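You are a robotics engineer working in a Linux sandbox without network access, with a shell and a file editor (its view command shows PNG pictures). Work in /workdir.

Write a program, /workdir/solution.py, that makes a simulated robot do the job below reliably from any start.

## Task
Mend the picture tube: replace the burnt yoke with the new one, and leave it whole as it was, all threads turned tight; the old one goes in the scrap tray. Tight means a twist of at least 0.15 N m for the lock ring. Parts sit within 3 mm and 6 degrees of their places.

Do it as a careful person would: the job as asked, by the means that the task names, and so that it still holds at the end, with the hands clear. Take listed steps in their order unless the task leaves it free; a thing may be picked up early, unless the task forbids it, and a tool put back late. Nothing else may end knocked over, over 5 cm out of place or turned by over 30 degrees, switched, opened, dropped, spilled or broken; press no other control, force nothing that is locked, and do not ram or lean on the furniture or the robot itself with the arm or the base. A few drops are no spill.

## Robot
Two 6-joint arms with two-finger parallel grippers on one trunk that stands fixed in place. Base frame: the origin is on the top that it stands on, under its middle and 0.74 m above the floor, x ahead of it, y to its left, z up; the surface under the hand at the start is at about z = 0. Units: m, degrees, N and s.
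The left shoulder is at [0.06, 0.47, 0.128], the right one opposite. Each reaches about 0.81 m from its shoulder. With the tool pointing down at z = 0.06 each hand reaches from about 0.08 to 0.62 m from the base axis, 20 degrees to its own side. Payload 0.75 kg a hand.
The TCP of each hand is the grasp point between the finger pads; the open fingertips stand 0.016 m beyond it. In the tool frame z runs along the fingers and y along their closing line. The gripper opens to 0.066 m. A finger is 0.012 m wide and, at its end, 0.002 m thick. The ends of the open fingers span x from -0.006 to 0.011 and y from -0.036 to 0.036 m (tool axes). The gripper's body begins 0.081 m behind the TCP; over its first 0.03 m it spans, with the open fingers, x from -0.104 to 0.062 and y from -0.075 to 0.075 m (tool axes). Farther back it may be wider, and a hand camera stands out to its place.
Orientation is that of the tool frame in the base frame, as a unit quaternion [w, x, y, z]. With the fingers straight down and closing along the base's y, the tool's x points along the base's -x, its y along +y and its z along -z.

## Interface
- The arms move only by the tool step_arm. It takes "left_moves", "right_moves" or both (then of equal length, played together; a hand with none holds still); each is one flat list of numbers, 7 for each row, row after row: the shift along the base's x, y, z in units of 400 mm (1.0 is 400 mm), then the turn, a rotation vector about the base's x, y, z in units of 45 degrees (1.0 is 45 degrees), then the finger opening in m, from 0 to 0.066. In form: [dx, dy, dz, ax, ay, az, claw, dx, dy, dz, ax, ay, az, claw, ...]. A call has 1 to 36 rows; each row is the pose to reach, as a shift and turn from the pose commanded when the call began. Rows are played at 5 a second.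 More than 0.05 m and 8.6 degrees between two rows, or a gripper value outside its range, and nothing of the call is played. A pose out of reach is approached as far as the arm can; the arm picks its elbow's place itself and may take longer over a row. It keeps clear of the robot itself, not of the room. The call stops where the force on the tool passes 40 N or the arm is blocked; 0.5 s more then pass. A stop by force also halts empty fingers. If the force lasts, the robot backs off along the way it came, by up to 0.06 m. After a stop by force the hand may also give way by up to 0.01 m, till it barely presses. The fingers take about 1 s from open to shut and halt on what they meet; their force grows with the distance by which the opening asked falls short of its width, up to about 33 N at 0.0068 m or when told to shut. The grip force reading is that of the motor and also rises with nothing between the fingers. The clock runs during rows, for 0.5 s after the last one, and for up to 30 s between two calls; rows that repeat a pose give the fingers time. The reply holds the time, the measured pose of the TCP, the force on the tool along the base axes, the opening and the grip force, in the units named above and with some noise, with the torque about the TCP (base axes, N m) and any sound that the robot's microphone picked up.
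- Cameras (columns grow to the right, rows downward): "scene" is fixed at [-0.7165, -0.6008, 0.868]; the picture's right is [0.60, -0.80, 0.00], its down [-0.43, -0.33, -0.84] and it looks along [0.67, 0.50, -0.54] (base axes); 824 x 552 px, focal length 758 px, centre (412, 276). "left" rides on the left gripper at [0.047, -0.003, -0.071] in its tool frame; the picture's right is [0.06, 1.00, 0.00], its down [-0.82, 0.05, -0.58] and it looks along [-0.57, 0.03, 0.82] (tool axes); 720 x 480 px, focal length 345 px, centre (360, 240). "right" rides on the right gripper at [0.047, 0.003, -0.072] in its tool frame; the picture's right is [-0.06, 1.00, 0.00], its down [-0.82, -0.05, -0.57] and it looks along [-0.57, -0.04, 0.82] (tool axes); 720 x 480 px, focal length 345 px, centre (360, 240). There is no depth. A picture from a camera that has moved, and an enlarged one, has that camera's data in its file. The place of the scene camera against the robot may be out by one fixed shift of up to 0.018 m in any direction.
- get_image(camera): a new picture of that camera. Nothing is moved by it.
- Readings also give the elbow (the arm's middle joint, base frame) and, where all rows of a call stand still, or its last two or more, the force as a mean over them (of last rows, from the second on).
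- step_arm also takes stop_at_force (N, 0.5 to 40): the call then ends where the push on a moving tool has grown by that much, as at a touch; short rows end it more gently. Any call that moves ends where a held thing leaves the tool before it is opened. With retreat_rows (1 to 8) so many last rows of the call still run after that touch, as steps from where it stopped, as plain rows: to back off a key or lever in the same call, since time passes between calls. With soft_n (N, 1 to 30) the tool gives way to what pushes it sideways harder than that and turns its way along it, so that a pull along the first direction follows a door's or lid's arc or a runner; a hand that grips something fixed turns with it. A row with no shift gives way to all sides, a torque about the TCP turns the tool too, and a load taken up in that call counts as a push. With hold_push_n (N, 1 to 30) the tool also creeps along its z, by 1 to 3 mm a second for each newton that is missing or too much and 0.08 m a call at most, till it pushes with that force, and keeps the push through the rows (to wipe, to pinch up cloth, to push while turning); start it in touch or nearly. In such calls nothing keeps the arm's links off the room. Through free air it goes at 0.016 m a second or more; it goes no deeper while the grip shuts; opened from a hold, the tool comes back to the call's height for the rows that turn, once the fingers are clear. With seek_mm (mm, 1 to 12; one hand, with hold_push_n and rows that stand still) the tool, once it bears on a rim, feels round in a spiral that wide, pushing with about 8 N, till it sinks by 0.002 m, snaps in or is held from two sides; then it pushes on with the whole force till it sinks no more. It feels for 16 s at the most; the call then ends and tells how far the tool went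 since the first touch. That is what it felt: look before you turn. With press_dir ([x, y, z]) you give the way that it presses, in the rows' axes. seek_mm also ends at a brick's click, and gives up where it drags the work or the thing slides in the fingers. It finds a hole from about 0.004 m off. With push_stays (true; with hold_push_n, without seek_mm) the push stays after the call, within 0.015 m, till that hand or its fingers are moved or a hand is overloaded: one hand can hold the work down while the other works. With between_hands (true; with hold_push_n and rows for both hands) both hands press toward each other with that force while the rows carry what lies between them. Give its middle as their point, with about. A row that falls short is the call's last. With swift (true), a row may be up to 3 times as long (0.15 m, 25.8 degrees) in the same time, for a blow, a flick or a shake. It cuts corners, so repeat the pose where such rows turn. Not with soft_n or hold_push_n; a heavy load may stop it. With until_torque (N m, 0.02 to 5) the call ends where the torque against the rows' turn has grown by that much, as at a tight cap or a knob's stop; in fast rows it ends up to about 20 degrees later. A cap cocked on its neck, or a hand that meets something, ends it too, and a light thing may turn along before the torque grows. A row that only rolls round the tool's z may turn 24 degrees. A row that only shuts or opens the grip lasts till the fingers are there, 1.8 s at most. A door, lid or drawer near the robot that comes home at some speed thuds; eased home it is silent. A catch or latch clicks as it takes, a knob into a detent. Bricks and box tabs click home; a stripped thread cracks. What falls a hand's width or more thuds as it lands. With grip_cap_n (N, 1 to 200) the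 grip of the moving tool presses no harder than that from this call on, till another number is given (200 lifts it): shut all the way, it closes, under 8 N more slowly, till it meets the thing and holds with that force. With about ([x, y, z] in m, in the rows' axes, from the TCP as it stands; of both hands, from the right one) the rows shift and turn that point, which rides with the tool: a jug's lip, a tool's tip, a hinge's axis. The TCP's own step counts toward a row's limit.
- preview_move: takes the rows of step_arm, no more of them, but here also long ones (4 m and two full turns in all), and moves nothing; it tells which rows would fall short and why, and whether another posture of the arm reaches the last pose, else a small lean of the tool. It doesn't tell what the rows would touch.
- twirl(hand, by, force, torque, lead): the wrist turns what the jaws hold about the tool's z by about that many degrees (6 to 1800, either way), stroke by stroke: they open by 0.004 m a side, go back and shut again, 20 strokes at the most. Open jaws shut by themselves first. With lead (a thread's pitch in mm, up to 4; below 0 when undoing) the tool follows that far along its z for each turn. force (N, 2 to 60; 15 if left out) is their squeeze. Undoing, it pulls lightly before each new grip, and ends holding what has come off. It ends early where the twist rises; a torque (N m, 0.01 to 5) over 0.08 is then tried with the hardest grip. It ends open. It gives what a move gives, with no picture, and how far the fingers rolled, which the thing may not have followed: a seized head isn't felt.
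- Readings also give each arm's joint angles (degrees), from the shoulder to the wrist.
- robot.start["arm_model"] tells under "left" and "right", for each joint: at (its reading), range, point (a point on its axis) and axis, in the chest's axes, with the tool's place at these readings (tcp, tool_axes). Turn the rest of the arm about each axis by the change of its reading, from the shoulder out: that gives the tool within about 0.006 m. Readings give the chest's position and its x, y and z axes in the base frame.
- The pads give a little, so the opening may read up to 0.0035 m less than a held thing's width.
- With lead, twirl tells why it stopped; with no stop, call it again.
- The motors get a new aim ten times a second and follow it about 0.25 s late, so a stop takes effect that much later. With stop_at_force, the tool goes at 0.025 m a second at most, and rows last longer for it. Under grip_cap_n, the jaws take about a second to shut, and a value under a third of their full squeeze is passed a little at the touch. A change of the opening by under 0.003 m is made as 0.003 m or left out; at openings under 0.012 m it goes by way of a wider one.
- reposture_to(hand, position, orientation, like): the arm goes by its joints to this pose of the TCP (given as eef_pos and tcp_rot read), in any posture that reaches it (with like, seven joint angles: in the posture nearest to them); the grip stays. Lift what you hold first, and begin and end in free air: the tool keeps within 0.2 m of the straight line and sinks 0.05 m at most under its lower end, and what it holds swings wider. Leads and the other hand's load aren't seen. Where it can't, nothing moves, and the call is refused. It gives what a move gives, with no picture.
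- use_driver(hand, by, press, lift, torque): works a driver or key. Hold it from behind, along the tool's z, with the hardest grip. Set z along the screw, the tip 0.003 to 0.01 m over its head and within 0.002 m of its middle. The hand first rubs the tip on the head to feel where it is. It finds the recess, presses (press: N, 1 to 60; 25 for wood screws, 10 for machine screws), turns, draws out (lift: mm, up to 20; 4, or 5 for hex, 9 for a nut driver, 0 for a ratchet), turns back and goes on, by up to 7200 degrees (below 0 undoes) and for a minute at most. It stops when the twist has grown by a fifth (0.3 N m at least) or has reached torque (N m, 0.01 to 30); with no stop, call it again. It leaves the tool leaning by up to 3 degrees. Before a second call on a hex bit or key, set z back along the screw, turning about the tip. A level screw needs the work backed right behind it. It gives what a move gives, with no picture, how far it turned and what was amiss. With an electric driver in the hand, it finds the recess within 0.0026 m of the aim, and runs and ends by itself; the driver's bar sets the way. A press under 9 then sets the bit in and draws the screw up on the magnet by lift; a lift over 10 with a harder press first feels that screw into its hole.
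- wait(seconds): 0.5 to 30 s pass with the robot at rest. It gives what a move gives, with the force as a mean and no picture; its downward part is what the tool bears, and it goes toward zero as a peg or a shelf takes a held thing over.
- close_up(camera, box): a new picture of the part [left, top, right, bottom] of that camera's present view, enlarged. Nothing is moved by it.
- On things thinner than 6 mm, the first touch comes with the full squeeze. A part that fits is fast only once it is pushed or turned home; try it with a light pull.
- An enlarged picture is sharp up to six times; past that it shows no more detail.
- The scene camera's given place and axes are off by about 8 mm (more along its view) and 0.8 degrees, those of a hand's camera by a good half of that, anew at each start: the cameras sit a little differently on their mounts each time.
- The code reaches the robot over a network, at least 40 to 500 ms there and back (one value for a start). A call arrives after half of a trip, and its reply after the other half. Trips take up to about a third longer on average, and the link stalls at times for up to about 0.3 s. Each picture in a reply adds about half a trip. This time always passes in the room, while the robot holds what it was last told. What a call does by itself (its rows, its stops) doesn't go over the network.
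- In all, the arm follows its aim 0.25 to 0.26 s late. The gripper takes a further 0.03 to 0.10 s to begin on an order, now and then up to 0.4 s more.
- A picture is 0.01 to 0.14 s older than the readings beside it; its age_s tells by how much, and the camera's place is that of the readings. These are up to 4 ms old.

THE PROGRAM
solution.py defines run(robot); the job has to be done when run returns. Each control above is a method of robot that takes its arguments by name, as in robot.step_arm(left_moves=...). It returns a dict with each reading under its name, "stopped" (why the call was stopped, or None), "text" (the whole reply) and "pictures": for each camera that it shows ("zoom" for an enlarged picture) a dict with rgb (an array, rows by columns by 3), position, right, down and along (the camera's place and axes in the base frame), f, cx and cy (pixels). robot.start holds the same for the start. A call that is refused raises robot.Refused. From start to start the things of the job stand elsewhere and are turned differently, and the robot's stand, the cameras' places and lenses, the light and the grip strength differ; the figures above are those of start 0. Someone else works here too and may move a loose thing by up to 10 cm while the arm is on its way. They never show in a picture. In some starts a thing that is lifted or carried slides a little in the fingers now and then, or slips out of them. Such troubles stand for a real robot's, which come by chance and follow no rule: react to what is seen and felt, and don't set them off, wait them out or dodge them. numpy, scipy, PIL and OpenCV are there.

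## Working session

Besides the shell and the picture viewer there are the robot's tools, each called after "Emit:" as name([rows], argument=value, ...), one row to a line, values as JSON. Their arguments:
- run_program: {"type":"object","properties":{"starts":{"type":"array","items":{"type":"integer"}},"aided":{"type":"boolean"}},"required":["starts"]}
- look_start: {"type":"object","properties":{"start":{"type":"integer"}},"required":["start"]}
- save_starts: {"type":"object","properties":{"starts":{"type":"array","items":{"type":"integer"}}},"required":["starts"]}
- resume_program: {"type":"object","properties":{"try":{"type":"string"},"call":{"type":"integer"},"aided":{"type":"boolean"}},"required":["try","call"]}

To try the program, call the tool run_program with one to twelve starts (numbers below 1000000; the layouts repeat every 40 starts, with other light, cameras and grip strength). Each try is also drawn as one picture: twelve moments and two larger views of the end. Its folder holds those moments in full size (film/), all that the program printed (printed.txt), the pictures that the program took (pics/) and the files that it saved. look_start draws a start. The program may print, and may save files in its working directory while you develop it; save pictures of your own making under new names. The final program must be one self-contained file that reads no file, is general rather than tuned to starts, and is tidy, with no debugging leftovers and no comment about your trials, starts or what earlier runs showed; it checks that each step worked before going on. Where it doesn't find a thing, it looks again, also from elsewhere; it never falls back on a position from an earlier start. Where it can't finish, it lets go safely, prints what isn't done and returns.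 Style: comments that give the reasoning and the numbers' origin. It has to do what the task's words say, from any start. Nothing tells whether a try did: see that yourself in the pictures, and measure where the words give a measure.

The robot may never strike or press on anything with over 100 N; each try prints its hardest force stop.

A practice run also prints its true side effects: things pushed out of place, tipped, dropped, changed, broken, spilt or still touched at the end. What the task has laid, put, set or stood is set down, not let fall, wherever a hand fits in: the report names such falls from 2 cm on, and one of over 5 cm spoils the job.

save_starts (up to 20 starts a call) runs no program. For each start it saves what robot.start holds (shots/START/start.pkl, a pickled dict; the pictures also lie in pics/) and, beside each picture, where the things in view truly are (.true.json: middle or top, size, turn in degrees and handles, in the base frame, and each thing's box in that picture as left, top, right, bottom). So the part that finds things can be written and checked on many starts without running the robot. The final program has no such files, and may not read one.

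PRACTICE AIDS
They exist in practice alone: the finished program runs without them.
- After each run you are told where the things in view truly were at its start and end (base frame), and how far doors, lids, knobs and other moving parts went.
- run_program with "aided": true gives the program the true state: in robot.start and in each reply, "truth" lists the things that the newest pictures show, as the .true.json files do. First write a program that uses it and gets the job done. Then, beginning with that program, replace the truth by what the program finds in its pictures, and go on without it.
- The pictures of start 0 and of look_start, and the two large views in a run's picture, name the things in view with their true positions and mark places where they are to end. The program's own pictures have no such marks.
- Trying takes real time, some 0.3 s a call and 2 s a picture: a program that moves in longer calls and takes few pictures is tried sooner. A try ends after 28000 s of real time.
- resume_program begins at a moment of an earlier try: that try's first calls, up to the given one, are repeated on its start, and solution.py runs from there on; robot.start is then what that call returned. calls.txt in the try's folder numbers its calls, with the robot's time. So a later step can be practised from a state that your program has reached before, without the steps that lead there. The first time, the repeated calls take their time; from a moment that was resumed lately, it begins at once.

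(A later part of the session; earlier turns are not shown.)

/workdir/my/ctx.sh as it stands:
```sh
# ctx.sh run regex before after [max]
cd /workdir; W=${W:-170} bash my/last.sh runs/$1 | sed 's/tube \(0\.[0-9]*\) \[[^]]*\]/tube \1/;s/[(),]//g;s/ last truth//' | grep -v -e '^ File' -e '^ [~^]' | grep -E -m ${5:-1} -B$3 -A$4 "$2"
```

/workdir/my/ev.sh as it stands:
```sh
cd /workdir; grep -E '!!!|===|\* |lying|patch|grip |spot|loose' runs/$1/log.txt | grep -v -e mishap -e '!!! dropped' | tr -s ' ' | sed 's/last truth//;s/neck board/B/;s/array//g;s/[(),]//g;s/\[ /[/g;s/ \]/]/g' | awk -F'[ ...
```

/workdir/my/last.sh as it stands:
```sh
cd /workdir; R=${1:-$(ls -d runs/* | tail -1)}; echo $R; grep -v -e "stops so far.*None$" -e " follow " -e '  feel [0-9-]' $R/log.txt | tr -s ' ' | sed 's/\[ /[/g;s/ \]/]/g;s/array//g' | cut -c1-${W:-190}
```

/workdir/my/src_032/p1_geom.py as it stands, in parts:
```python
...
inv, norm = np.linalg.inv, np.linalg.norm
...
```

Emit:
run_program(starts=[42,52,55,56,58,62,66,69,71,72,75,78], aided=false)

```text
start 42: the program ran to its end; ended at 1018 s after 451 calls; force stops 0; side effects: pt green on the floor; picture: runs/032_start42/film.png
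truly, at the start (base frame, m): new yoke middle [0.2, -0.24, 0.022], turned 168.0 degrees; red magnet ring middle [0.17, -0.1, 0.133], turned -90.0 degrees; green magnet ring middle [0.17, -0.1, 0.141], turned -90.0 degrees; blue magnet ring middle [0.17, -0.1, 0.149], turned -90.0 degrees; lock ring middle [0.17, -0.1, 0.159], turned -90.0 degrees; neck board middle [0.17, -0.1, 0.186], turned -90.0 degrees; burnt yoke middle [0.17, -0.1, 0.107], turned -90.0 degrees; leaflet middle [0.382, -0.206, 0.133], turned -85.0 degrees; green peg middle [0.37, 0.24, 0.008], turned -169.0 degrees; wire reel middle [0.585, 0.42, 0.015], turned -86.0 degrees
truly, at the end (base frame, m): new yoke middle [0.2, -0.24, 0.022], turned 168.0 degrees; red magnet ring middle [0.17, -0.1, 0.133], turned -90.0 degrees; blue magnet ring middle [0.044, -0.258, 0.004], turned -150.0 degrees; lock ring middle [0.323, -0.508, 0.006], turned 119.0 degrees; neck board middle [0.223, -0.335, 0.012], turned 45.0 degrees; burnt yoke middle [0.17, -0.1, 0.107], turned -90.0 degrees; scrap top [0.09, 0.23, 0.004], turned -90.0 degrees; leaflet middle [0.382, -0.206, 0.133], turned -85.0 degrees; green peg middle [0.37, 0.24, 0.008], turned -169.0 degrees; parts carton middle [0.585, -0.5, 0.03], turned -88.0 degrees; wire reel middle [0.585, 0.42, 0.015], turned -86.0 degrees
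Trying again: the green ring slipped out of the fingers.
Giving up: the green ring is not to be found.
Not done: the new yoke is not fitted; the red ring is not fitted; the green ring is not fitted; the blue ring is not fitted; the lock ring is not fitted; the neck board is not fitted; the burnt yoke is not in the scrap tray.

start 52: the program ran to its end; ended at 947 s after 562 calls; force stops 0; side effects: none; picture: runs/032_start52/film.png
truly, at the start (base frame, m): new yoke middle [0.033, -0.265, 0.022], turned -19.0 degrees; red magnet ring middle [0.17, -0.1, 0.133], turned -90.0 degrees; green magnet ring middle [0.17, -0.1, 0.141], turned -90.0 degrees; blue magnet ring middle [0.17, -0.1, 0.149], turned -90.0 degrees; lock ring middle [0.17, -0.1, 0.159], turned -90.0 degrees; neck board middle [0.17, -0.1, 0.186], turned -90.0 degrees; burnt yoke middle [0.17, -0.1, 0.107], turned -90.0 degrees; scrap top [0.09, 0.23, 0.004], turned -90.0 degrees; green peg middle [0.37, 0.24, 0.008], turned -169.0 degrees; wire reel middle [0.585, 0.42, 0.015], turned -86.0 degrees
truly, at the end (base frame, m): new yoke middle [0.17, -0.099, 0.107], turned -90.0 degrees; red magnet ring middle [0.17, -0.1, 0.133], turned -91.0 degrees; green magnet ring middle [0.17, -0.1, 0.141], turned -90.0 degrees; blue magnet ring middle [0.17, -0.1, 0.149], turned -90.0 degrees; lock ring middle [0.17, -0.1, 0.159], turned -88.0 degrees; neck board middle [0.17, -0.1, 0.186], turned -90.0 degrees; burnt yoke middle [0.09, 0.232, 0.026], turned -43.0 degrees; scrap top [0.09, 0.23, 0.004], turned -90.0 degrees; green peg middle [0.37, 0.24, 0.008], turned -169.0 degrees; parts carton middle [0.585, -0.5, 0.03], turned -88.0 degrees
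The picture tube is mended.

start 55: the program ran to its end; ended at 1071 s after 601 calls; force stops 0; side effects: none; picture: runs/032_start55/film.png
truly, at the start (base frame, m): new yoke middle [0.227, 0.232, 0.022], turned -47.0 degrees; red magnet ring middle [0.13, 0.0, 0.133], turned 90.0 degrees; green magnet ring middle [0.13, 0.0, 0.141], turned 90.0 degrees; blue magnet ring middle [0.13, 0.0, 0.149], turned 90.0 degrees; neck board middle [0.13, 0.0, 0.186], turned 90.0 degrees; burnt yoke middle [0.13, 0.0, 0.107], turned 90.0 degrees; scrap top [0.21, -0.33, 0.004], turned 90.0 degrees; scrap tray middle [0.21, -0.33, 0.015], turned 90.0 degrees
truly, at the end (base frame, m): new yoke middle [0.13, -0.001, 0.107], turned 90.0 degrees; red magnet ring middle [0.13, 0.0, 0.133], turned 91.0 degrees; green magnet ring middle [0.13, 0.0, 0.141], turned 90.0 degrees; blue magnet ring middle [0.13, -0.001, 0.149], turned 90.0 degrees; lock ring middle [0.13, 0.0, 0.159], turned 79.0 degrees; neck board middle [0.13, 0.0, 0.186], turned 90.0 degrees; burnt yoke middle [0.214, -0.328, 0.026], turned 62.0 degrees; scrap top [0.21, -0.33, 0.004], turned 90.0 degrees; scrap tray middle [0.21, -0.33, 0.015], turned 90.0 degrees
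Trying again: the blue ring slipped out of the fingers.
The picture tube is mended.

start 56: the program ran to its end; ended at 1221 s after 608 calls; force stops 0; side effects: none; picture: runs/032_start56/film.png
truly, at the start (base frame, m): new yoke middle [0.127, -0.343, 0.022], turned 41.0 degrees; red magnet ring middle [0.17, -0.1, 0.133], turned -90.0 degrees; green magnet ring middle [0.17, -0.1, 0.141], turned -90.0 degrees; blue magnet ring middle [0.17, -0.1, 0.149], turned -90.0 degrees; lock ring middle [0.17, -0.1, 0.159], turned -90.0 degrees; neck board middle [0.17, -0.1, 0.186], turned -90.0 degrees; burnt yoke middle [0.17, -0.1, 0.107], turned -90.0 degrees; scrap top [0.09, 0.23, 0.004], turned -90.0 degrees; green peg middle [0.37, 0.24, 0.008], turned -169.0 degrees; leaflet middle [0.394, -0.062, 0.133], turned -101.0 degrees; parts carton middle [0.585, -0.5, 0.03], turned -88.0 degrees; wire reel middle [0.585, 0.42, 0.015], turned -86.0 degrees
truly, at the end (base frame, m): new yoke middle [0.17, -0.099, 0.107], turned -90.0 degrees; red magnet ring middle [0.17, -0.1, 0.133], turned -90.0 degrees; green magnet ring middle [0.17, -0.101, 0.141], turned -91.0 degrees; blue magnet ring middle [0.17, -0.1, 0.149], turned -91.0 degrees; lock ring middle [0.17, -0.1, 0.159], turned -99.0 degrees; neck board middle [0.17, -0.1, 0.186], turned -90.0 degrees; burnt yoke middle [0.094, 0.228, 0.026], turned -90.0 degrees; scrap top [0.09, 0.23, 0.004], turned -90.0 degrees; green peg middle [0.37, 0.24, 0.008], turned -169.0 degrees; parts carton middle [0.585, -0.5, 0.03], turned -88.0 degrees; wire reel middle [0.585, 0.42, 0.015], turned -86.0 degrees
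The picture tube is mended.

start 58: the program ran to its end; ended at 1057 s after 624 calls; force stops 0; side effects: none; picture: runs/032_start58/film.png
truly, at the start (base frame, m): new yoke middle [0.179, -0.297, 0.022], turned 109.0 degrees; red magnet ring middle [0.17, -0.1, 0.133], turned -90.0 degrees; green magnet ring middle [0.17, -0.1, 0.141], turned -90.0 degrees; blue magnet ring middle [0.17, -0.1, 0.149], turned -90.0 degrees; lock ring middle [0.17, -0.1, 0.159], turned -90.0 degrees; neck board middle [0.17, -0.1, 0.186], turned -90.0 degrees; burnt yoke middle [0.17, -0.1, 0.107], turned -90.0 degrees; scrap top [0.09, 0.23, 0.004], turned -90.0 degrees; leaflet middle [0.374, -0.105, 0.133], turned -85.0 degrees; green peg middle [0.37, 0.24, 0.008], turned -169.0 degrees; wire reel middle [0.585, 0.42, 0.015], turned -86.0 degrees
truly, at the end (base frame, m): new yoke middle [0.171, -0.1, 0.107], turned -90.0 degrees; red magnet ring middle [0.17, -0.1, 0.133], turned -90.0 degrees; green magnet ring middle [0.17, -0.1, 0.141], turned -91.0 degrees; blue magnet ring middle [0.17, -0.101, 0.149], turned -91.0 degrees; lock ring middle [0.17, -0.1, 0.159], turned -84.0 degrees; neck board middle [0.17, -0.1, 0.186], turned -90.0 degrees; burnt yoke middle [0.095, 0.23, 0.026], turned -120.0 degrees; scrap top [0.09, 0.23, 0.004], turned -90.0 degrees; green peg middle [0.37, 0.24, 0.008], turned -169.0 degrees; parts carton middle [0.585, -0.5, 0.03], turned -88.0 degrees; wire reel middle [0.585, 0.42, 0.015], turned -86.0 degrees
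Trying again: the green ring is not where it was.
The picture tube is mended.

start 62: the program ran to its end; ended at 1029 s after 580 calls; force stops 0; side effects: none; picture: runs/032_start62/film.png
truly, at the start (base frame, m): new yoke middle [0.273, 0.251, 0.022], turned -129.0 degrees; red magnet ring middle [0.13, 0.0, 0.133], turned 90.0 degrees; blue magnet ring middle [0.13, 0.0, 0.149], turned 90.0 degrees; neck board middle [0.13, 0.0, 0.186], turned 90.0 degrees; burnt yoke middle [0.13, 0.0, 0.107], turned 90.0 degrees; scrap top [0.21, -0.33, 0.004], turned 90.0 degrees; scrap tray middle [0.21, -0.33, 0.015], turned 90.0 degrees
truly, at the end (base frame, m): new yoke middle [0.13, 0.0, 0.107], turned 90.0 degrees; red magnet ring middle [0.13, 0.0, 0.133], turned 90.0 degrees; green magnet ring middle [0.13, 0.001, 0.141], turned 90.0 degrees; blue magnet ring middle [0.13, 0.0, 0.149], turned 90.0 degrees; neck board middle [0.13, 0.0, 0.186], turned 90.0 degrees; burnt yoke middle [0.212, -0.329, 0.026], turned 60.0 degrees; scrap top [0.21, -0.33, 0.004], turned 90.0 degrees; scrap tray middle [0.21, -0.33, 0.015], turned 90.0 degrees
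The picture tube is mended.

start 66: the program ran to its end; ended at 1110 s after 581 calls; force stops 0; side effects: none; picture: runs/032_start66/film.png
truly, at the start (base frame, m): new yoke middle [0.113, -0.296, 0.022], turned -80.0 degrees; red magnet ring middle [0.17, -0.1, 0.133], turned -90.0 degrees; green magnet ring middle [0.17, -0.1, 0.141], turned -90.0 degrees; blue magnet ring middle [0.17, -0.1, 0.149], turned -90.0 degrees; lock ring middle [0.17, -0.1, 0.159], turned -90.0 degrees; neck board middle [0.17, -0.1, 0.186], turned -90.0 degrees; burnt yoke middle [0.17, -0.1, 0.107], turned -90.0 degrees; scrap top [0.09, 0.23, 0.004], turned -90.0 degrees; leaflet middle [0.396, -0.131, 0.133], turned -96.0 degrees; green peg middle [0.37, 0.24, 0.008], turned -169.0 degrees; wire reel middle [0.585, 0.42, 0.015], turned -86.0 degrees
truly, at the end (base frame, m): new yoke middle [0.17, -0.099, 0.107], turned -89.0 degrees; red magnet ring middle [0.17, -0.1, 0.133], turned -90.0 degrees; green magnet ring middle [0.17, -0.1, 0.141], turned -90.0 degrees; blue magnet ring middle [0.17, -0.099, 0.149], turned -90.0 degrees; lock ring middle [0.17, -0.1, 0.159], turned -144.0 degrees; neck board middle [0.17, -0.1, 0.186], turned -90.0 degrees; burnt yoke middle [0.098, 0.235, 0.026], turned -91.0 degrees; scrap top [0.09, 0.23, 0.004], turned -90.0 degrees; green peg middle [0.37, 0.24, 0.008], turned -169.0 degrees; parts carton middle [0.585, -0.5, 0.03], turned -88.0 degrees; wire reel middle [0.585, 0.42, 0.015], turned -86.0 degrees; leaflet middle [0.396, -0.131, 0.133], turned -96.0 degrees
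The picture tube is mended.

start 69: the program ran to its end; ended at 1072 s after 608 calls; force stops 0; side effects: none; picture: runs/032_start69/film.png
truly, at the start (base frame, m): new yoke middle [0.126, -0.282, 0.022], turned -80.0 degrees; red magnet ring middle [0.17, -0.1, 0.133], turned -90.0 degrees; blue magnet ring middle [0.17, -0.1, 0.149], turned -90.0 degrees; neck board middle [0.17, -0.1, 0.186], turned -90.0 degrees; burnt yoke middle [0.17, -0.1, 0.107], turned -90.0 degrees; scrap top [0.09, 0.23, 0.004], turned -90.0 degrees; leaflet middle [0.434, -0.152, 0.133], turned -82.0 degrees; green peg middle [0.37, 0.24, 0.008], turned -169.0 degrees; wire reel middle [0.585, 0.42, 0.015], turned -86.0 degrees
truly, at the end (base frame, m): new yoke middle [0.17, -0.1, 0.107], turned -90.0 degrees; red magnet ring middle [0.17, -0.101, 0.133], turned -90.0 degrees; green magnet ring middle [0.17, -0.1, 0.141], turned -91.0 degrees; blue magnet ring middle [0.17, -0.1, 0.149], turned -91.0 degrees; lock ring middle [0.17, -0.1, 0.159], turned -101.0 degrees; neck board middle [0.17, -0.1, 0.186], turned -90.0 degrees; burnt yoke middle [0.09, 0.23, 0.026], turned -91.0 degrees; scrap top [0.09, 0.23, 0.004], turned -90.0 degrees; green peg middle [0.37, 0.24, 0.008], turned -169.0 degrees; parts carton middle [0.585, -0.5, 0.03], turned -88.0 degrees; wire reel middle [0.585, 0.42, 0.015], turned -86.0 degrees; leaflet middle [0.434, -0.152, 0.133], turned -82.0 degrees
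Trying again: a move was refused (row 1 steps farther than a row can; nothing moved).
The picture tube is mended.

start 71: the program ran to its end; ended at 1576 s after 785 calls; force stops 0; side effects: none; picture: runs/032_start71/film.png
truly, at the start (base frame, m): new yoke middle [0.162, -0.332, 0.022], turned 12.0 degrees; red magnet ring middle [0.17, -0.1, 0.133], turned -90.0 degrees; green magnet ring middle [0.17, -0.1, 0.141], turned -90.0 degrees; blue magnet ring middle [0.17, -0.1, 0.149], turned -90.0 degrees; lock ring middle [0.17, -0.1, 0.159], turned -90.0 degrees; neck board middle [0.17, -0.1, 0.186], turned -90.0 degrees; burnt yoke middle [0.17, -0.1, 0.107], turned -90.0 degrees; scrap top [0.09, 0.23, 0.004], turned -90.0 degrees; green peg middle [0.37, 0.24, 0.008], turned -169.0 degrees; wire reel middle [0.585, 0.42, 0.015], turned -86.0 degrees; leaflet middle [0.459, -0.119, 0.133], turned -88.0 degrees
truly, at the end (base frame, m): new yoke middle [0.17, -0.099, 0.107], turned -89.0 degrees; red magnet ring middle [0.17, -0.1, 0.133], turned 90.0 degrees; green magnet ring middle [0.17, -0.099, 0.141], turned -90.0 degrees; blue magnet ring middle [0.17, -0.099, 0.149], turned -91.0 degrees; lock ring middle [0.17, -0.1, 0.159], turned -139.0 degrees; neck board middle [0.17, -0.1, 0.186], turned -90.0 degrees; burnt yoke middle [0.125, 0.267, 0.026], turned 73.0 degrees; scrap top [0.09, 0.231, 0.004], turned -90.0 degrees; green peg middle [0.37, 0.24, 0.008], turned -169.0 degrees; parts carton middle [0.585, -0.5, 0.03], turned -88.0 degrees; wire reel middle [0.585, 0.42, 0.015], turned -86.0 degrees
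Trying again: the fingers missed the new yoke.
Trying again: the new yoke does not sit right.
Trying again: the red ring slipped out of the fingers.
Trying again: the burnt yoke slipped out of the fingers.
The picture tube is mended.

start 72: the program ran to its end; ended at 1004 s after 586 calls; force stops 0; side effects: none; picture: runs/032_start72/film.png
truly, at the start (base frame, m): new yoke middle [0.113, -0.251, 0.022], turned 54.0 degrees; red magnet ring middle [0.17, -0.1, 0.133], turned -90.0 degrees; green magnet ring middle [0.17, -0.1, 0.141], turned -90.0 degrees; blue magnet ring middle [0.17, -0.1, 0.149], turned -90.0 degrees; lock ring middle [0.17, -0.1, 0.159], turned -90.0 degrees; neck board middle [0.17, -0.1, 0.186], turned -90.0 degrees; burnt yoke middle [0.17, -0.1, 0.107], turned -90.0 degrees; scrap top [0.09, 0.23, 0.004], turned -90.0 degrees; green peg middle [0.37, 0.24, 0.008], turned -169.0 degrees; leaflet middle [0.48, -0.09, 0.133], turned -90.0 degrees; wire reel middle [0.585, 0.42, 0.015], turned -86.0 degrees
truly, at the end (base frame, m): new yoke middle [0.17, -0.099, 0.107], turned -90.0 degrees; red magnet ring middle [0.169, -0.1, 0.133], turned -90.0 degrees; green magnet ring middle [0.17, -0.1, 0.141], turned -90.0 degrees; blue magnet ring middle [0.17, -0.1, 0.149], turned -91.0 degrees; lock ring middle [0.17, -0.1, 0.159], turned -85.0 degrees; neck board middle [0.17, -0.1, 0.186], turned -90.0 degrees; burnt yoke middle [0.093, 0.235, 0.026], turned -89.0 degrees; scrap top [0.09, 0.23, 0.004], turned -90.0 degrees; green peg middle [0.37, 0.24, 0.008], turned -169.0 degrees; parts carton middle [0.585, -0.5, 0.03], turned -88.0 degrees; wire reel middle [0.585, 0.42, 0.015], turned -86.0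 degrees
The picture tube is mended.

start 75: the program ran to its end; ended at 985 s after 563 calls; force stops 0; side effects: none; picture: runs/032_start75/film.png
truly, at the start (base frame, m): new yoke middle [0.117, -0.27, 0.022], turned 119.0 degrees; red magnet ring middle [0.17, -0.1, 0.133], turned -90.0 degrees; green magnet ring middle [0.17, -0.1, 0.141], turned -90.0 degrees; blue magnet ring middle [0.17, -0.1, 0.149], turned -90.0 degrees; lock ring middle [0.17, -0.1, 0.159], turned -90.0 degrees; neck board middle [0.17, -0.1, 0.186], turned -90.0 degrees; burnt yoke middle [0.17, -0.1, 0.107], turned -90.0 degrees; scrap top [0.09, 0.23, 0.004], turned -90.0 degrees; leaflet middle [0.437, -0.135, 0.133], turned -69.0 degrees; green peg middle [0.37, 0.24, 0.008], turned -169.0 degrees; wire reel middle [0.585, 0.42, 0.015], turned -86.0 degrees
truly, at the end (base frame, m): new yoke middle [0.17, -0.1, 0.107], turned -90.0 degrees; red magnet ring middle [0.17, -0.101, 0.133], turned -90.0 degrees; green magnet ring middle [0.17, -0.099, 0.141], turned -91.0 degrees; blue magnet ring middle [0.17, -0.1, 0.149], turned -91.0 degrees; lock ring middle [0.17, -0.1, 0.159], turned -129.0 degrees; neck board middle [0.17, -0.1, 0.186], turned -90.0 degrees; burnt yoke middle [0.093, 0.233, 0.026], turned -72.0 degrees; scrap top [0.09, 0.23, 0.004], turned -90.0 degrees; green peg middle [0.37, 0.24, 0.008], turned -169.0 degrees; parts carton middle [0.585, -0.5, 0.03], turned -88.0 degrees; leaflet middle [0.437, -0.135, 0.133], turned -69.0 degrees; wire reel middle [0.585, 0.42, 0.015], turned -86.0 degrees
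Trying again: a move was refused (row 1 steps farther than a row can; nothing moved).
The picture tube is mended.

start 78: the program ran to its end; ended at 1104 s after 607 calls; force stops 0; side effects: none; picture: runs/032_start78/film.png
truly, at the start (base frame, m): new yoke middle [0.089, -0.264, 0.022], turned 99.0 degrees; red magnet ring middle [0.17, -0.1, 0.133], turned -90.0 degrees; green magnet ring middle [0.17, -0.1, 0.141], turned -90.0 degrees; blue magnet ring middle [0.17, -0.1, 0.149], turned -90.0 degrees; lock ring middle [0.17, -0.1, 0.159], turned -90.0 degrees; neck board middle [0.17, -0.1, 0.186], turned -90.0 degrees; burnt yoke middle [0.17, -0.1, 0.107], turned -90.0 degrees; scrap top [0.09, 0.23, 0.004], turned -90.0 degrees; leaflet middle [0.393, -0.076, 0.133], turned -73.0 degrees; green peg middle [0.37, 0.24, 0.008], turned -169.0 degrees; wire reel middle [0.585, 0.42, 0.015], turned -86.0 degrees
truly, at the end (base frame, m): new yoke middle [0.171, -0.1, 0.107], turned -90.0 degrees; red magnet ring middle [0.17, -0.1, 0.133], turned -91.0 degrees; green magnet ring middle [0.171, -0.1, 0.141], turned -91.0 degrees; blue magnet ring middle [0.17, -0.1, 0.149], turned -90.0 degrees; lock ring middle [0.17, -0.1, 0.159], turned -101.0 degrees; neck board middle [0.17, -0.1, 0.186], turned -90.0 degrees; burnt yoke middle [0.09, 0.226, 0.026], turned 46.0 degrees; scrap top [0.09, 0.23, 0.004], turned -90.0 degrees; green peg middle [0.37, 0.24, 0.008], turned -169.0 degrees; parts carton middle [0.585, -0.5, 0.03], turned -88.0 degrees; wire reel middle [0.585, 0.42, 0.015], turned -86.0 degrees
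Trying again: the burnt yoke is not where it was.
The picture tube is mended.
```

```bash
cd /workdir; for s in 69 75; do echo == $s; bash my/ctx.sh 032_start$s 'was refused' 6 6 | cut -c1-170; done; echo == 42; bash my/ctx.sh 032_start42 'slipped' 10 4 | cut -c1-200; W=170 bash my/ev.sh 032_start42 150 460 | head -50
```

```text
== 69
[285] feel ends -2.5 [0.6 0.4 0.5 0.1 -0.1] F [0.3 2.7 1.2]
[287] feel ends 8.3 [-0.1 0.7 -0.2 -0.1 -0.2] F [-0.4 2.4 15.1]
[291] loose burnt yoke '0.88' [37 0 32 57 48 60] [-0.4 -0.3 0.3 -0.5 0.8 -0.8]
[291] * set down burnt yoke [163.6 67.2 0.6] -90.6 w 66.0 |
[291] === on new yoke right
[291] grip new yoke cost 0.00 w 38 heading 75
[293] !!! a move was refused row 1 steps farther than a row can; nothing moved
[293] * mishap new yoke None None w 66.0 |
[298] === track new yoke
[305] lying new yoke 0.88 0.96 [4 34 0 28 0] [6 33 0 34 0] tilt 0 [119. -281. 22.]
[305] * tracked new yoke [118.9 -281.3 0.5] -78.6 w 66.0 |
[305] === on new yoke right
[305] grip new yoke cost 0.02 w 38 heading 41
== 75
[272] feel ends -6.6 [0.6 1.5 0.5 -0.2 -0.] F [-1.8 -9.1 1.3]
[273] feel ends 9.3 [0.3 0.9 0.2 -0. -0.1] F [-1.1 -4.7 13.3]
[277] loose burnt yoke '0.89' [42 0 34 54 46 60] [-0.2 0.4 0.2 -0.4 0.8 -0.5]
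[277] * set down burnt yoke [191.5 59.4 1.5] -90.3 w 66.0 |
[277] === on new yoke right
[277] grip new yoke cost 0.01 w 38 heading 45
[279] !!! a move was refused row 1 steps farther than a row can; nothing moved
[279] * mishap new yoke None None w 66.0 |
[284] === track new yoke
[291] lying new yoke 0.94 0.92 [6 33 0 33 0] [5 32 0 31 0] tilt 0 [125. -277. 21.]
[291] * tracked new yoke [125.9 -277.3 0.] 117.7 w 66.0 |
[291] === on new yoke right
[291] grip new yoke cost 0.03 w 38 heading 13
== 42
[195] === off green ring right
[195] grip green ring cost 0.01 w 32 heading 90
[198] tube 0.89 [0. 0. 0.2 -0.1 -0. -0.]
[198] top green ring '0.85' [14 0 38] [0.2 0.3 0.  -0.  0.  -0.9]
[198] grip green ring cost 0.01 w 32 heading 89
[202] settle 1 [-0. -0.6 -0. -0.2 0. -0.]
[203] * gripped green ring [168.5 -100.9 137.6] -91.0 w 35.6 |
[209] feel ends -0.2 [-0.3 0.3 -0. -0. -0.] F [0.4 -0.6 -3.9]
[209] spot ['32 -112 c9.83' '36 -140 c0.17']
[211] >> step_arm heard: thud thud | stopped in row 12 right hand: the held thing left the tool; the commanded pose is now the measured one | 
[211] !!! the green ring slipped out of the fingers
[211] * mishap green ring None None w 0.0 |
[217] === track green ring
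[220] tube 0.89 [0. 0.1 0. -0.1 0. 0.]
[220] top green ring None
[150] spot ['320 -508 c0.09']
[166] loose lock ring '0.96' [55 60] [-0.1 0.1 0.2 -0.1 -0.1 -1.3]
[166] * set down lock ring [320.8 -507.8 -0.4] 118.8 w 65.7 | 
[166] === off blue ring right
[166] grip blue ring cost 0.01 w 32 heading 90
[170] grip blue ring cost 0.01 w 32 heading 89
[176] * gripped blue ring [168.5 -100.9 145.8] -90.8 w 35.6 | 
[181] spot ['44 -260 c0.01']
[195] loose blue ring '0.97' [22 16 51] [-0.3 0.1 0.1 -0.  0.1 0.]
[195] * set down blue ring [43. -258.7 -0.4] -150.0 w 65.7 | 
[195] === off green ring right
[195] grip green ring cost 0.01 w 32 heading 90
[198] grip green ring cost 0.01 w 32 heading 89
[203] * gripped green ring [168.5 -100.9 137.6] -91.0 w 35.6 | 
[209] spot ['32 -112 c9.83' '36 -140 c0.17']
[211] !!! the green ring slipped out of the fingers
[217] === track green ring
[230] lying green ring 0.57 0.18 [34] [11] tilt 73 [165. -102. 180.]
[251] patch 0.36 0.36 [548. 130. 4.]
[259] lying green ring 0.00 0.00 [0] [0] tilt 45 [544. 130. 20.]
[280] patch 0.48 0.48 [449. 101. 4.]
[289] lying green ring 0.00 0.00 [0] [0] tilt 45 [465. 89. 20.]
[289] patch 0.31 0.31 [344. 44. 4.]
[295] lying green ring 0.00 0.00 [0] [0] tilt 60 [356. 34. 22.]
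[313] patch 0.44 0.44 [179. -37. 4.]
[320] lying green ring 0.42 0.00 [25] [0] tilt 72 [167. -32. 23.]
[320] patch 0.26 0.26 [140. -23. 4.]
[327] lying green ring 0.38 0.76 [23] [16] tilt 98 [115. -66. 22.]
[347] patch 0.40 0.40 [153. -159. 4.]
[353] lying green ring 0.75 0.58 [24] [7] tilt 85 [116. -141. 23.]
[353] patch 0.32 0.32 [185. -185. 4.]
[360] lying green ring 0.71 0.16 [32] [4] tilt 64 [138. -174. 22.]
[380] patch 0.34 0.34 [-20. 239. 4.]
[387] lying green ring 0.23 0.00 [14] [0] tilt 16 [-13. 242. 14.]
[387] patch 0.31 0.31 [-17. 176. 4.]
[395] lying green ring 0.18 0.00 [11] [0] tilt 16 [-7. 203. 14.]
[395] patch 0.69 0.29 [349. 241. 4.]
[402] lying green ring 0.67 0.18 [40] [11] tilt 59 [344. 231. 22.]
```

```bash
cd /workdir; echo == 71; W=170 bash my/ev.sh 032_start71 270 800 | grep -v -E 'gripped (green|blue|lock|B)|(green|blue|lock) ring|over neck' | head -80
```

```text
== 71
[278] spot ['184 64 c0.00']
[290] loose burnt yoke '0.90' [44 0 35 57 49 60] [-0.9 0.1 -0.  -0.3 0.7 -0.1]
[290] * set down burnt yoke [183.2 64.3 -0.1] -89.9 w 66.1 | 
[290] === on new yoke right
[290] grip new yoke cost 0.15 w 38 heading 133
[294] loose new yoke '0.98' [33 0 33 60 59 60] [0.9 0.5 0.1 0.2 -0.  -2.5]
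[297] loose new yoke '0.72' [38 0 25 33 42 60] [0.8 -0.1 0.3 0.3 -0.1 -0.1]
[304] !!! the fingers missed the new yoke
[309] === track new yoke
[317] lying new yoke 0.65 0.94 [3 32 4 12 21] [0 32 0 29 0] tilt 1 [158. -319. 21.]
[317] * tracked new yoke [157.9 -319.2 -1.] 5.2 w 65.5 | 
[317] === on new yoke right
[317] grip new yoke cost 0.11 w 38 heading 80
[321] loose new yoke '0.91' [33 0 32 48 55 60] [1.3 0.5 0.3 0.3 -0.  1.1]
[323] loose new yoke '0.68' [37 0 25 26 46 60] [0.3 -0.1 0.7 0.3 0.1 -1.1]
[329] * gripped new yoke [159.6 -318.8 0.] 5.2 w 42.5 | 
[359] * fitted new yoke [180.8 -104.8 84.8] -91.1 w 66.1 | 
[362] !!! the new yoke does not sit right
[367] === track new yoke
[370] * tracked new yoke None None w 66.1 | 
[370] === off new yoke right
[370] grip new yoke cost 0.02 w 38 heading 29
[373] grip new yoke cost 0.02 w 38 heading 35
[379] * gripped new yoke [180.9 -104.8 85.3] -85.4 w 41.0 | 
[389] spot ['172 -272 c0.00']
[406] loose new yoke '0.89' [36 0 33 44 58 60] [-0.2 0.1 -0.1 0.1 -0.3 -0.3]
[406] * set down new yoke [172. -271.2 -0.2] -105.5 w 66.1 | 
[406] === on new yoke right
[406] grip new yoke cost 0.03 w 38 heading 14
[409] loose new yoke '0.97' [31 0 33 58 60 60] [-0.2 0.2 0.1 0.  -0.3 0.]
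[412] loose new yoke '0.81' [37 0 36 39 57 60] [0.6 -0.4 0.2 -0.  -0.4 0.1]
[414] * gripped new yoke [172.5 -271.4 0.1] -105.4 w 41.2 | 
[443] * fitted new yoke [180.9 -104.8 85.] -91.2 w 66.1 | 
[446] === on red ring right
[446] grip red ring cost 0.14 w 32 heading -60
[449] loose red ring '1.00' [22 15 53] [-0.  0.1 0.4 0.  -0.  -0.3]
[452] loose red ring '0.94' [25 18 61] [0.6 0.1 -0.2 0.2 0.  0.5]
[458] * gripped red ring [36.5 -163.9 -1.9] 120.1 w 35.8 | 
[462] !!! the red ring slipped out of the fingers
[468] === track red ring
[474] lying red ring 0.90 0.90 [54] [54] tilt 13 [69. -116. 3.]
[474] * tracked red ring [69.3 -116.5 -1.] 42.4 w 65.7 | 
[474] === on red ring right
[474] grip red ring cost 4.72 w 31 heading -168 LEAN -12 tilt 0
[478] loose red ring '1.00' [23 19 53] [0.4 -0.1 0.1 -0.  -0.  0.4]
[481] loose red ring '0.96' [35 24 58] [0.3 0.5 -0.6 0.1 -0.1 -0.3]
[483] * gripped red ring [69.9 -116. -1.5] 42.5 w 35.8 | 
[484] spot ['304 -556 c0.00']
[500] loose red ring '1.00' [27 21 52] [0.5 -0.2 0.2 0.  -0.  0.1]
[500] * set down red ring [305.1 -556.2 -0.3] 135.3 w 65.7 | 
[500] === on red ring right
[500] grip red ring cost 0.01 w 32 heading -45
[503] loose red ring '1.00' [23 16 52] [-0.1 -0.1 -0.  0.  -0.  -0.2]
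[506] loose red ring '0.95' [28 18 60] [0.2 -0.4 0.1 0.1 0.1 -0.4]
[510] * gripped red ring [305.2 -556.7 -0.2] 134.6 w 35.8 | 
[534] * fitted red ring [180.7 -104.8 128.8] -91.2 w 65.9 | 
[695] === on B right
[695] grip B cost 0.03 w 22 heading 90
[698] loose B '0.98' [0 67 47 60] [-0.1 -0.2 0.4 0.1 -0.1 0.]
[701] loose B '0.96' [0 81 60 58] [0.6 -0.  -0.4 0.1 -0.  -0.1]
[726] * fitted B [180.8 -104.8 174.] -91.3 w 65.9 | 
[729] === on burnt yoke left
[731] grip burnt yoke cost 0.03 w 38 heading -30
[734] loose burnt yoke '0.95' [31 0 32 54 60 60] [-1.5 0.9 1.3 0.5 0.6 1.2]
[736] loose burnt yoke '0.97' [42 0 36 72 60 60] [-0.1 0.2 -0.6 0.5 0.7 -0.1]
[738] * gripped burnt yoke [181.6 65.5 0.6] -88.8 w 41.2 | 
[741] !!! the burnt yoke slipped out of the fingers
[747] === track burnt yoke
[754] lying burnt yoke 0.71 0.65 [0 1 0 33 0] [0 6 0 14 0] tilt 26 [141. 262. 34.]
[775] patch 0.99 0.99 [150. 273. 4.]
[782] lying burnt yoke 0.72 0.71 [0 1 0 0 53] [0 3 0 0 49] tilt 179 [145. 264. 30.]
[782] * tracked burnt yoke [144.3 263.6 52.4] 90.0 T179 w 66.1 | 
```

```bash
cd /workdir; sed -n '289,296p' runs/032_start69/calls.txt | cut -c1-200; sed -n '/^\[285\] feel/,/^\[298\]/p' runs/032_start69/log.txt | head -0;  awk -F'[][]' '$2>=286 && $2<=297' runs/032_start69/log.txt | tr -s ' ' | cut -c1-190; echo; awk -F'[][]' '$2>=273 && $2<=283' runs/032_start75/log.txt | tr -s ' ' | cut -c1-190; echo; awk -F'[][]' '$2>=293 && $2<=304' runs/032_start71/log.txt | tr -s ' ' | cut -c1-190;  awk -F'[][]' '$2>=320 && $2<=337' runs/032_start71/log.txt | tr -s ' ' | cut -c1-190
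```

```text
289 551.1 s step_arm
290 552.7 s step_arm
291 552.8 s get_image
292 554.0 s reposture_to
293 555.9 s wait
294 556.9 s step_arm
295 558.1 s step_arm
296 559.5 s step_arm
[286] follow 2 [-1 -1 1 1 -1 0] miss [-0.02 0.04 -0.38 -0.03 0.17 0.08] lag [-0.06 -2.72 0.55 -0.01 -0.54 -0.06] F [ 2.9 11.4 1.9]
[286] feel 13.5->8.9 [ 0.5 1. 0.2 -0.1 -0.1] F [ 2.9 11.4 1.9]
[287] follow 2 [ 0 1 1 0 -1 1] miss [ 0.09 0.42 -0.32 -0.18 0.04 0.33] lag [-0.08 -0.22 0.34 -0.04 -0.45 -0.07] F [-0.4 2.4 15.1]
[287] feel 8.9->8.3 [-0.1 0.7 -0.2 -0.1 -0.2] F [-0.4 2.4 15.1]
[287] feel ends 8.3 [-0.1 0.7 -0.2 -0.1 -0.2] F [-0.4 2.4 15.1]
[290] follow 4 [ 0 -1 -1 0 1 0] miss [ 0.04 -0.29 0.06 -0.07 0.08 -0.08] lag [-0.02 -2.72 -0.72 0.05 0.15 -0.22] F [ 0. 0.3 -3.8]
[291] loose burnt yoke ('0.88', array([37, 0, 32, 57, 48, 60]), array([-0.4, -0.3, 0.3, -0.5, 0.8, -0.8]))
[291] * set down burnt yoke [163.6 67.2 0.6] -90.6 w 66.0 | last truth
[291] === on new yoke right
[291] grip new yoke cost 0.00 w 38 heading 75
[293] !!! a move was refused (row 1 steps farther than a row can; nothing moved)
[293] * mishap new yoke None None w 66.0 | last truth
[297] follow 3 [ 0 -1 -1 0 1 0] miss [ 0.01 -0.39 0.5 0.04 -0.21 -0.04] lag [ 0.01 -2.88 -0.69 -0.05 0.2 -0.18] F [-0.5 -1. -4.4]

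[273] follow 2 [ 0 1 1 -1 -1 0] miss [-0.01 0.22 0.15 0.01 -0.55 0.14] lag [ 0.15 -0.15 0.31 0.03 -0.39 -0.16] F [-1.1 -4.7 13.3]
[273] feel 9.4->9.3 [ 0.3 0.9 0.2 -0. -0.1] F [-1.1 -4.7 13.3]
[273] feel ends 9.3 [ 0.3 0.9 0.2 -0. -0.1] F [-1.1 -4.7 13.3]
[276] follow 4 [ 0 -1 -1 0 1 0] miss [ 0.03 -0.17 0.09 0.14 -0.28 -0.04] lag [ 0.05 -2.83 -0.86 -0.06 0.24 -0.11] F [-0.2 -1.6 -3.9]
[277] loose burnt yoke ('0.89', array([42, 0, 34, 54, 46, 60]), array([-0.2, 0.4, 0.2, -0.4, 0.8, -0.5]))
[277] * set down burnt yoke [191.5 59.4 1.5] -90.3 w 66.0 | last truth
[277] === on new yoke right
[277] grip new yoke cost 0.01 w 38 heading 45
[279] !!! a move was refused (row 1 steps farther than a row can; nothing moved)
[279] * mishap new yoke None None w 66.0 | last truth
[283] follow 3 [ 0 -1 -1 0 1 0] miss [-0.05 -0.29 0.41 0.14 -0.33 0.01] lag [ 0.03 -2.92 -0.81 0. 0.08 -0.05] F [ 0. -1.1 -4.3]

[293] follow 40 [-1 1 1 -1 -1 -1] miss [ 0.4 0.72 0.05 0.27 -0.1 0.34] lag [-0.05 -0.35 0.11 -0.11 -0.27 0.04] F [1.2 0.1 3.3]
[294] loose new yoke ('0.98', array([33, 0, 33, 60, 59, 60]), array([ 0.9, 0.5, 0.1, 0.2, -0. , -2.5]))
[295] follow 2 [ 1 1 1 1 -1 1] miss [ 0.41 0.02 0.26 0.15 -0.27 0.58] lag [ 0.04 0.05 0.14 -0.02 -0.32 -0. ] F [ 1.1 -0.8 3.1]
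[295] settle 1 [-1.7 0.7 -1.3 0.1 0.1 -0.2]
[296] follow 6 [ 1 1 1 1 -1 1] miss [ 0.18 1.67 0.83 0.09 -2.28 0.17] lag [ 0.27 0.06 0.28 0.06 -0.47 0.31] F [ 1.2 -1.2 3.5]
[297] loose new yoke ('0.72', array([38, 0, 25, 33, 42, 60]), array([ 0.8, -0.1, 0.3, 0.3, -0.1, -0.1]))
[298] follow 3 [ 0 1 1 1 -1 0] miss [ 0.05 1.53 0.65 -0. -2.11 0.33] lag [ 0.45 0.98 0.74 0.11 -1.73 0.48] F [0. 0.3 3.6]
[299] follow 2 [ 0 1 1 0 -1 1] miss [ 0.02 1.44 0.67 0.03 -2.14 0.28] lag [ 0.5 1.82 1.1 0.11 -2.89 0.41] F [ 0.7 -0.3 2.9]
[300] follow 2 [ 0 1 1 0 -1 1] miss [-0.01 1.46 0.61 0.02 -2.1 0.25] lag [ 0.52 2. 1.46 0.13 -3.5 0.56] F [-0.2 -0.1 2.2]
[301] follow 2 [ 0 1 1 0 -1 1] miss [ 0.01 1.46 0.58 0.02 -2.08 0.28] lag [ 0.5 2. 1.8 0.16 -3.5 0.7 ] F [-0.1 -0.4 1.6]
[302] follow 2 [ 0 1 1 0 -1 1] miss [-0.02 1.42 0.54 0.02 -1.99 0.26] lag [ 0.51 2. 2. 0.18 -3.5 0.85] F [ 1. -0.2 2.5]
[303] follow 2 [ 0 1 1 0 -1 1] miss [-0.09 1.42 0.49 0.08 -2.16 0.15] lag [ 0.49 2. 2. 0.2 -3.5 0.99] F [ 0.3 -0.5 1.5]
[303] settle 5 [ 1.6 1.9 -6.4 0.2 -0.1 -0.3]
[304] width 0.0286 38
[304] !!! the fingers missed the new yoke
[304] * mishap new yoke None None w 28.6 | last truth
[320] follow 43 [ 1 1 1 1 -1 1] miss [-0.3 -0.3 -0.11 -0.03 0.69 -0.7 ] lag [ 0.12 0.23 0.5 0.11 -1.03 0.43] F [ 0.5 -0.7 4.2]
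[321] loose new yoke ('0.91', array([33, 0, 32, 48, 55, 60]), array([ 1.3, 0.5, 0.3, 0.3, -0. , 1.1]))
[321] settle 0 [ 1.3 -1.5 -3.2 -0.2 0.1 1.5]
[322] follow 6 [-1 1 1 0 -1 -1] miss [ 0.15 0.18 -0.18 -0.29 0.12 -0.06] lag [ 0.2 0.07 0.44 0.08 -0.65 0.28] F [0.2 0.8 4.1]
[323] loose new yoke ('0.68', array([37, 0, 25, 26, 46, 60]), array([ 0.3, -0.1, 0.7, 0.3, 0.1, -1.1]))
[324] follow 2 [ 0 1 -1 -1 1 1] miss [-0.22 -0.16 -0.71 0.04 1.29 0.25] lag [ 0.35 0.17 0.8 -0.01 -1.5 0.05] F [2.1 0.7 2.6]
[325] follow 2 [-1 -1 -1 0 1 1] miss [-0.12 -0.11 -0.77 -0.11 0.86 0.11] lag [ 0.28 -0.64 0.41 0.03 -0.79 0.18] F [-0.4 2.2 -3.4]
[326] follow 2 [-1 -1 -1 -1 1 1] miss [-0.04 -0.04 -0.72 -0.18 0.51 0.13] lag [ 0.22 -0.7 -0.02 0.01 -0.32 0.24] F [-1.8 -0.3 -3.2]
[327] follow 2 [ 0 0 -1 -1 1 1] miss [-0.1 -0.07 -0.37 0.15 0.24 0.02] lag [ 0.18 -0.73 -0.41 -0.09 -0.04 0.31] F [-0.5 -0.9 -4.3]
[328] follow 2 [-1 0 -1 1 1 0] miss [-0.25 0.04 -0.15 0.09 0.18 -0.27] lag [ 0.2 -0.8 -0.61 0.09 0.09 0.33] F [-0.8 -1.6 -3.8]
[328] settle 5 [ 0.6 -0. 0.5 -0. 0.1 -0. ]
[329] * gripped new yoke [ 159.6 -318.8 0. ] 5.2 w 42.5 | last truth
[330] follow 6 [ 0 -1 -1 0 1 0] miss [-0.17 -0.05 -0.25 0.12 -0.05 -0.5 ] lag [-0.06 -0.72 -0.69 0.05 0.19 0.13] F [ 0.2 -0.7 -6.6]
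[331] load new yoke 0.67 [38 0 35 28 36 42] [44 0 39 64 60 60] [-0.2 0. 0.3 0.5 0.2 0.2] 
[333] follow 30 [ 1 1 -1 1 1 1] miss [ 0.06 -0.17 -0.26 0.03 0.03 -0.16] lag [-0.04 0.08 -0.83 0.14 0.16 0.32] F [-2.1 -6.6 -5.7]
[334] load new yoke 0.71 [35 0 11 31 59 52] [43 0 39 63 60 60] [ 0.1 -0. -1.5 -0. -0.3 0. ] 
[334] tube 1.00 [57 0 0 0 0 46 0 0 0] [ 0.7 0.4 0.5 0. -0. -0.2]
[335] follow 2 [-1 -1 1 1 -1 -1] miss [-0.07 -0.27 0.1 0.02 -0.12 -0.19] lag [ 0.06 -0.74 0.34 0.16 -0.58 0.25] F [1.2 3.3 1.9]
[336] follow 2 [ 0 -1 1 0 -1 -1] miss [-0.08 -0.33 -0.34 -0.01 0.49 -0.24] lag [-0.01 -0.89 0.39 0.18 -0.65 0.14] F [1.3 5.9 2.1]
[337] follow 2 [-1 -1 -1 0 1 -1] miss [-0.09 -0.32 0.18 -0.14 0.05 -0.2 ] lag [ 0.02 -1.07 -0.98 0.17 0.18 0.01] F [-1.3 -3.8 -6.5]
```

```bash
cd /workdir; for s in 58 78; do n=$(grep 'not where it was' runs/032_start$s/log.txt | head -1 | sed 's/^\[\([0-9]*\)\].*/\1/'); W=170 bash my/ev.sh 032_start$s $((n-6)) $((n+45)); grep -E 'set down (green|burnt)' runs/032_start$s/log.txt | tr -s ' '; echo; done; n=$(grep 'slipped' runs/032_start55/log.txt | head -1 | sed 's/^\[\([0-9]*\)\].*/\1/'); W=170 bash my/ev.sh 032_start55 $((n-8)) $((n+45))
```

```text
[380] loose green ring '0.93' [19 15 52] [0.  0.2 0.2 0.  0.  0.5]
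[383] loose green ring None
[383] !!! the green ring is not where it was
[388] === track green ring
[396] lying green ring 0.87 0.87 [52] [52] tilt 1 [402. -467. 2.]
[396] * tracked green ring [402.1 -467.1 -1.6] 103.5 w 65.7 | 
[396] === on green ring right
[396] grip green ring cost 0.14 w 32 heading -76
[399] loose green ring '0.95' [19 16 53] [-0.5 0.3 -0.7 0.  0.  0.7]
[402] loose green ring '0.94' [29 18 65] [0.2 0.4 -0.3 0.1 0.  -0.]
[404] * gripped green ring [401.8 -466.4 -2.6] 104.2 w 35.7 | 
[416] * over neck green ring [174. -101.3 188.5] -90.2 T0 w 35.7 | 
[237] * set down green ring [ 416.8 -519.6 -2.7] 105.4 w 65.7 | last truth
[298] * set down burnt yoke [176. 64.4 0.7] -15.3 w 66.0 | last truth
[622] * set down burnt yoke [ 97.8 228.9 5.6] -119.7 w 66.0 | last truth

[561] grip burnt yoke cost 0.05 w 38 heading -30
[564] loose burnt yoke '0.94' [36 0 26 56 60 60] [1.8 2.1 0.1 0.4 0.6 -0.4]
[566] loose burnt yoke None
[566] !!! the burnt yoke is not where it was
[571] === track burnt yoke
[578] lying burnt yoke 0.89 0.95 [21 1 2 18 21] [0 12 0 28 0] tilt 0 [213. 109. 25.]
[578] * tracked burnt yoke [213.8 110.3 1.7] -90.4 w 66.1 | 
[578] === on burnt yoke left
[578] grip burnt yoke cost 0.08 w 38 heading -165
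[582] loose burnt yoke '0.92' [40 0 29 50 53 60] [0.9 1.7 0.2 0.3 -0.9 0.4]
[585] loose burnt yoke '0.87' [53 0 14 77 35 60] [-0.1 0.4 -0.6 0.4 -0.8 0.2]
[588] * gripped burnt yoke [214.6 112.4 1.3] -89.8 w 42.3 | 
[593] loose scrap tray '0.96' [81] [-0.9 2.2 1.4 -0.2 0.2 -0.5]
[605] loose burnt yoke '0.83' [46 0 10 53 51 60] [-1.4 0.  0.2 0.4 0.6 -12.8]
[605] * set down burnt yoke [97.3 224.9 5.7] 44.9 w 66.1 | 
[223] * set down green ring [ 415.2 -500.1 -3.2] -119.8 w 65.7 | last truth
[287] * set down burnt yoke [175.8 68.4 0.6] -89.5 w 66.1 | last truth
[605] * set down burnt yoke [ 97.3 224.9 5.7] 44.9 w 66.1 | last truth

[179] spot ['232 148 c0.02']
[184] !!! the blue ring slipped out of the fingers
[190] === track blue ring
[197] lying blue ring 0.87 0.85 [52] [51] tilt 6 [228. 147. 4.]
[197] * tracked blue ring [228.2 147. -0.3] 103.2 w 66.0 | 
[197] === off green ring left
[197] grip green ring cost 0.01 w 32 heading -90
[200] grip green ring cost 0.01 w 32 heading -90
[204] * gripped green ring [129.5 0.2 136.8] 90.5 w 35.7 | 
[209] spot ['268 328 c0.01']
[224] loose green ring '0.97' [24 15 50] [-0.2 0.1 0.1 0.1 -0.  0.7]
[224] * set down green ring [268.1 327.5 0.] 90.5 w 66.0 | 
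[224] === off red ring left
[224] grip red ring cost 0.01 w 32 heading -90
[227] grip red ring cost 0.01 w 32 heading -90
```

```bash
cd /workdir; cat runs/03[02]_*/log.txt | grep 'settle 5' | tr -s ' ' | sed 's/\[ /[/' | python3 -c "
import sys,re
import numpy as np
R=[]
for l in sys.stdin:
    g=np.array([float(x) for x in re.findall(r'\[([^\]]*)\]',l)[-1].split()]); R.append((round(float(np.linalg.norm(g[:3]*[1,1,.6])),1),round(float(np.linalg.norm(g[3:])),1)))
print(len(R),sorted(R)[::-1][:25])"; cat runs/03[02]_*/log.txt | grep -c 'settle'; for d in runs/03[02]_*; do echo "$(basename $d) $(grep -E '\* set down' $d/log.txt | head -6 | tr -s ' ' | sed 's/\[ /[/' | sed -E 's/.*set down ([a-z]+) [a-z]+ \[([-0-9]+)[.0-9]* ([-0-9]+).*/\1(\2,\3)/' | tr '\n' ' ')"; done
```

```text
56 [(4.6, 0.4), (3.1, 0.6), (3.0, 0.7), (2.6, 0.4), (1.9, 0.5), (1.5, 0.3), (1.4, 0.5), (1.4, 0.3), (1.4, 0.2), (1.4, 0.2), (1.2, 0.2), (1.1, 0.1), (1.0, 0.4), (1.0, 0.4), (1.0, 0.3), (1.0, 0.1), (0.9, 0.5), (0.9, 0.5), (0.9, 0.3), (0.9, 0.2), (0.9, 0.2), (0.9, 0.1), (0.9, 0.1), (0.8, 0.3), (0.8, 0.3)]
816
030_start59 neck(232,-275) lock(299,-356) blue(375,-403) green(320,-475) red(408,-492) burnt(180,64) 
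030_start60 neck(248,-288) lock(331,-229) blue(347,-314) green(313,-399) red(409,-392) burnt(187,64) 
030_start61 neck(240,-283) lock(318,-416) blue(240,-375) green(419,-464) red(311,-543) burnt(332,4) 
030_start63 neck(235,-275) lock(296,-359) blue(320,-442) green(43,-259) red(316,-531) burnt(163,68) 
030_start65 neck(245,-284) lock(340,-284) blue(301,-371) green(315,-215) red(380,-415) burnt(171,68) 
030_start68 neck(244,-284) lock(336,-324) blue(312,-408) green(400,-384) red(308,-541) burnt(191,63) 
030_start70 neck(240,-275) lock(309,-391) blue(161,-239) green(419,-471) red(228,-367) burnt(155,67) 
030_start73 neck(235,-275) lock(320,-235) blue(328,-323) green(311,-411) red(410,-376) burnt(172,66) 
030_start74 neck(275,-292) lock(368,-332) blue(308,-395) green(472,-324) red(400,-416) burnt(168,67) 
030_start76 neck(136,175) lock(236,171) blue(195,247) green(51,151) red(288,107) burnt(208,-335) 
030_start77 neck(228,-271) lock(308,-219) blue(316,-327) green(400,-371) red(308,-415) burnt(164,68) 
030_start79 neck(240,-279) lock(336,-256) blue(324,-343) green(398,-399) red(331,-167) burnt(166,67) 
032_start42 neck(220,-335) lock(320,-507) blue(43,-258) 
032_start52 neck(252,-292) lock(344,-328) blue(325,-228) green(316,-412) red(404,-428) burnt(184,64) 
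032_start55 neck(127,180) lock(27,184) green(268,327) red(276,78) burnt(210,-329) blue(248,221) 
032_start56 neck(208,-279) lock(283,-347) blue(340,-415) green(39,-158) red(55,-259) burnt(182,62) 
032_start58 neck(307,-423) lock(48,-263) blue(308,-539) green(416,-519) red(36,-163) burnt(176,64) 
032_start62 neck(142,176) lock(43,174) blue(238,162) green(184,259) red(276,348) burnt(213,-332) 
032_start66 neck(203,-287) lock(265,-416) blue(313,-540) green(44,-240) red(397,-527) burnt(164,68) 
032_start69 neck(248,-275) lock(284,-367) blue(313,-539) green(336,-419) red(412,-508) burnt(163,67) 
032_start71 neck(260,-283) lock(305,-374) blue(376,-422) green(51,-263) red(35,-164) burnt(183,64) 
032_start72 neck(240,-279) lock(322,-344) blue(399,-391) green(321,-239) red(305,-428) burnt(172,69) 
032_start75 neck(252,-292) lock(335,-355) blue(316,-436) green(413,-455) red(35,-179) burnt(191,59) 
032_start78 neck(255,-293) lock(308,-375) blue(392,-395) green(415,-500) red(309,-555) burnt(175,68) 
```

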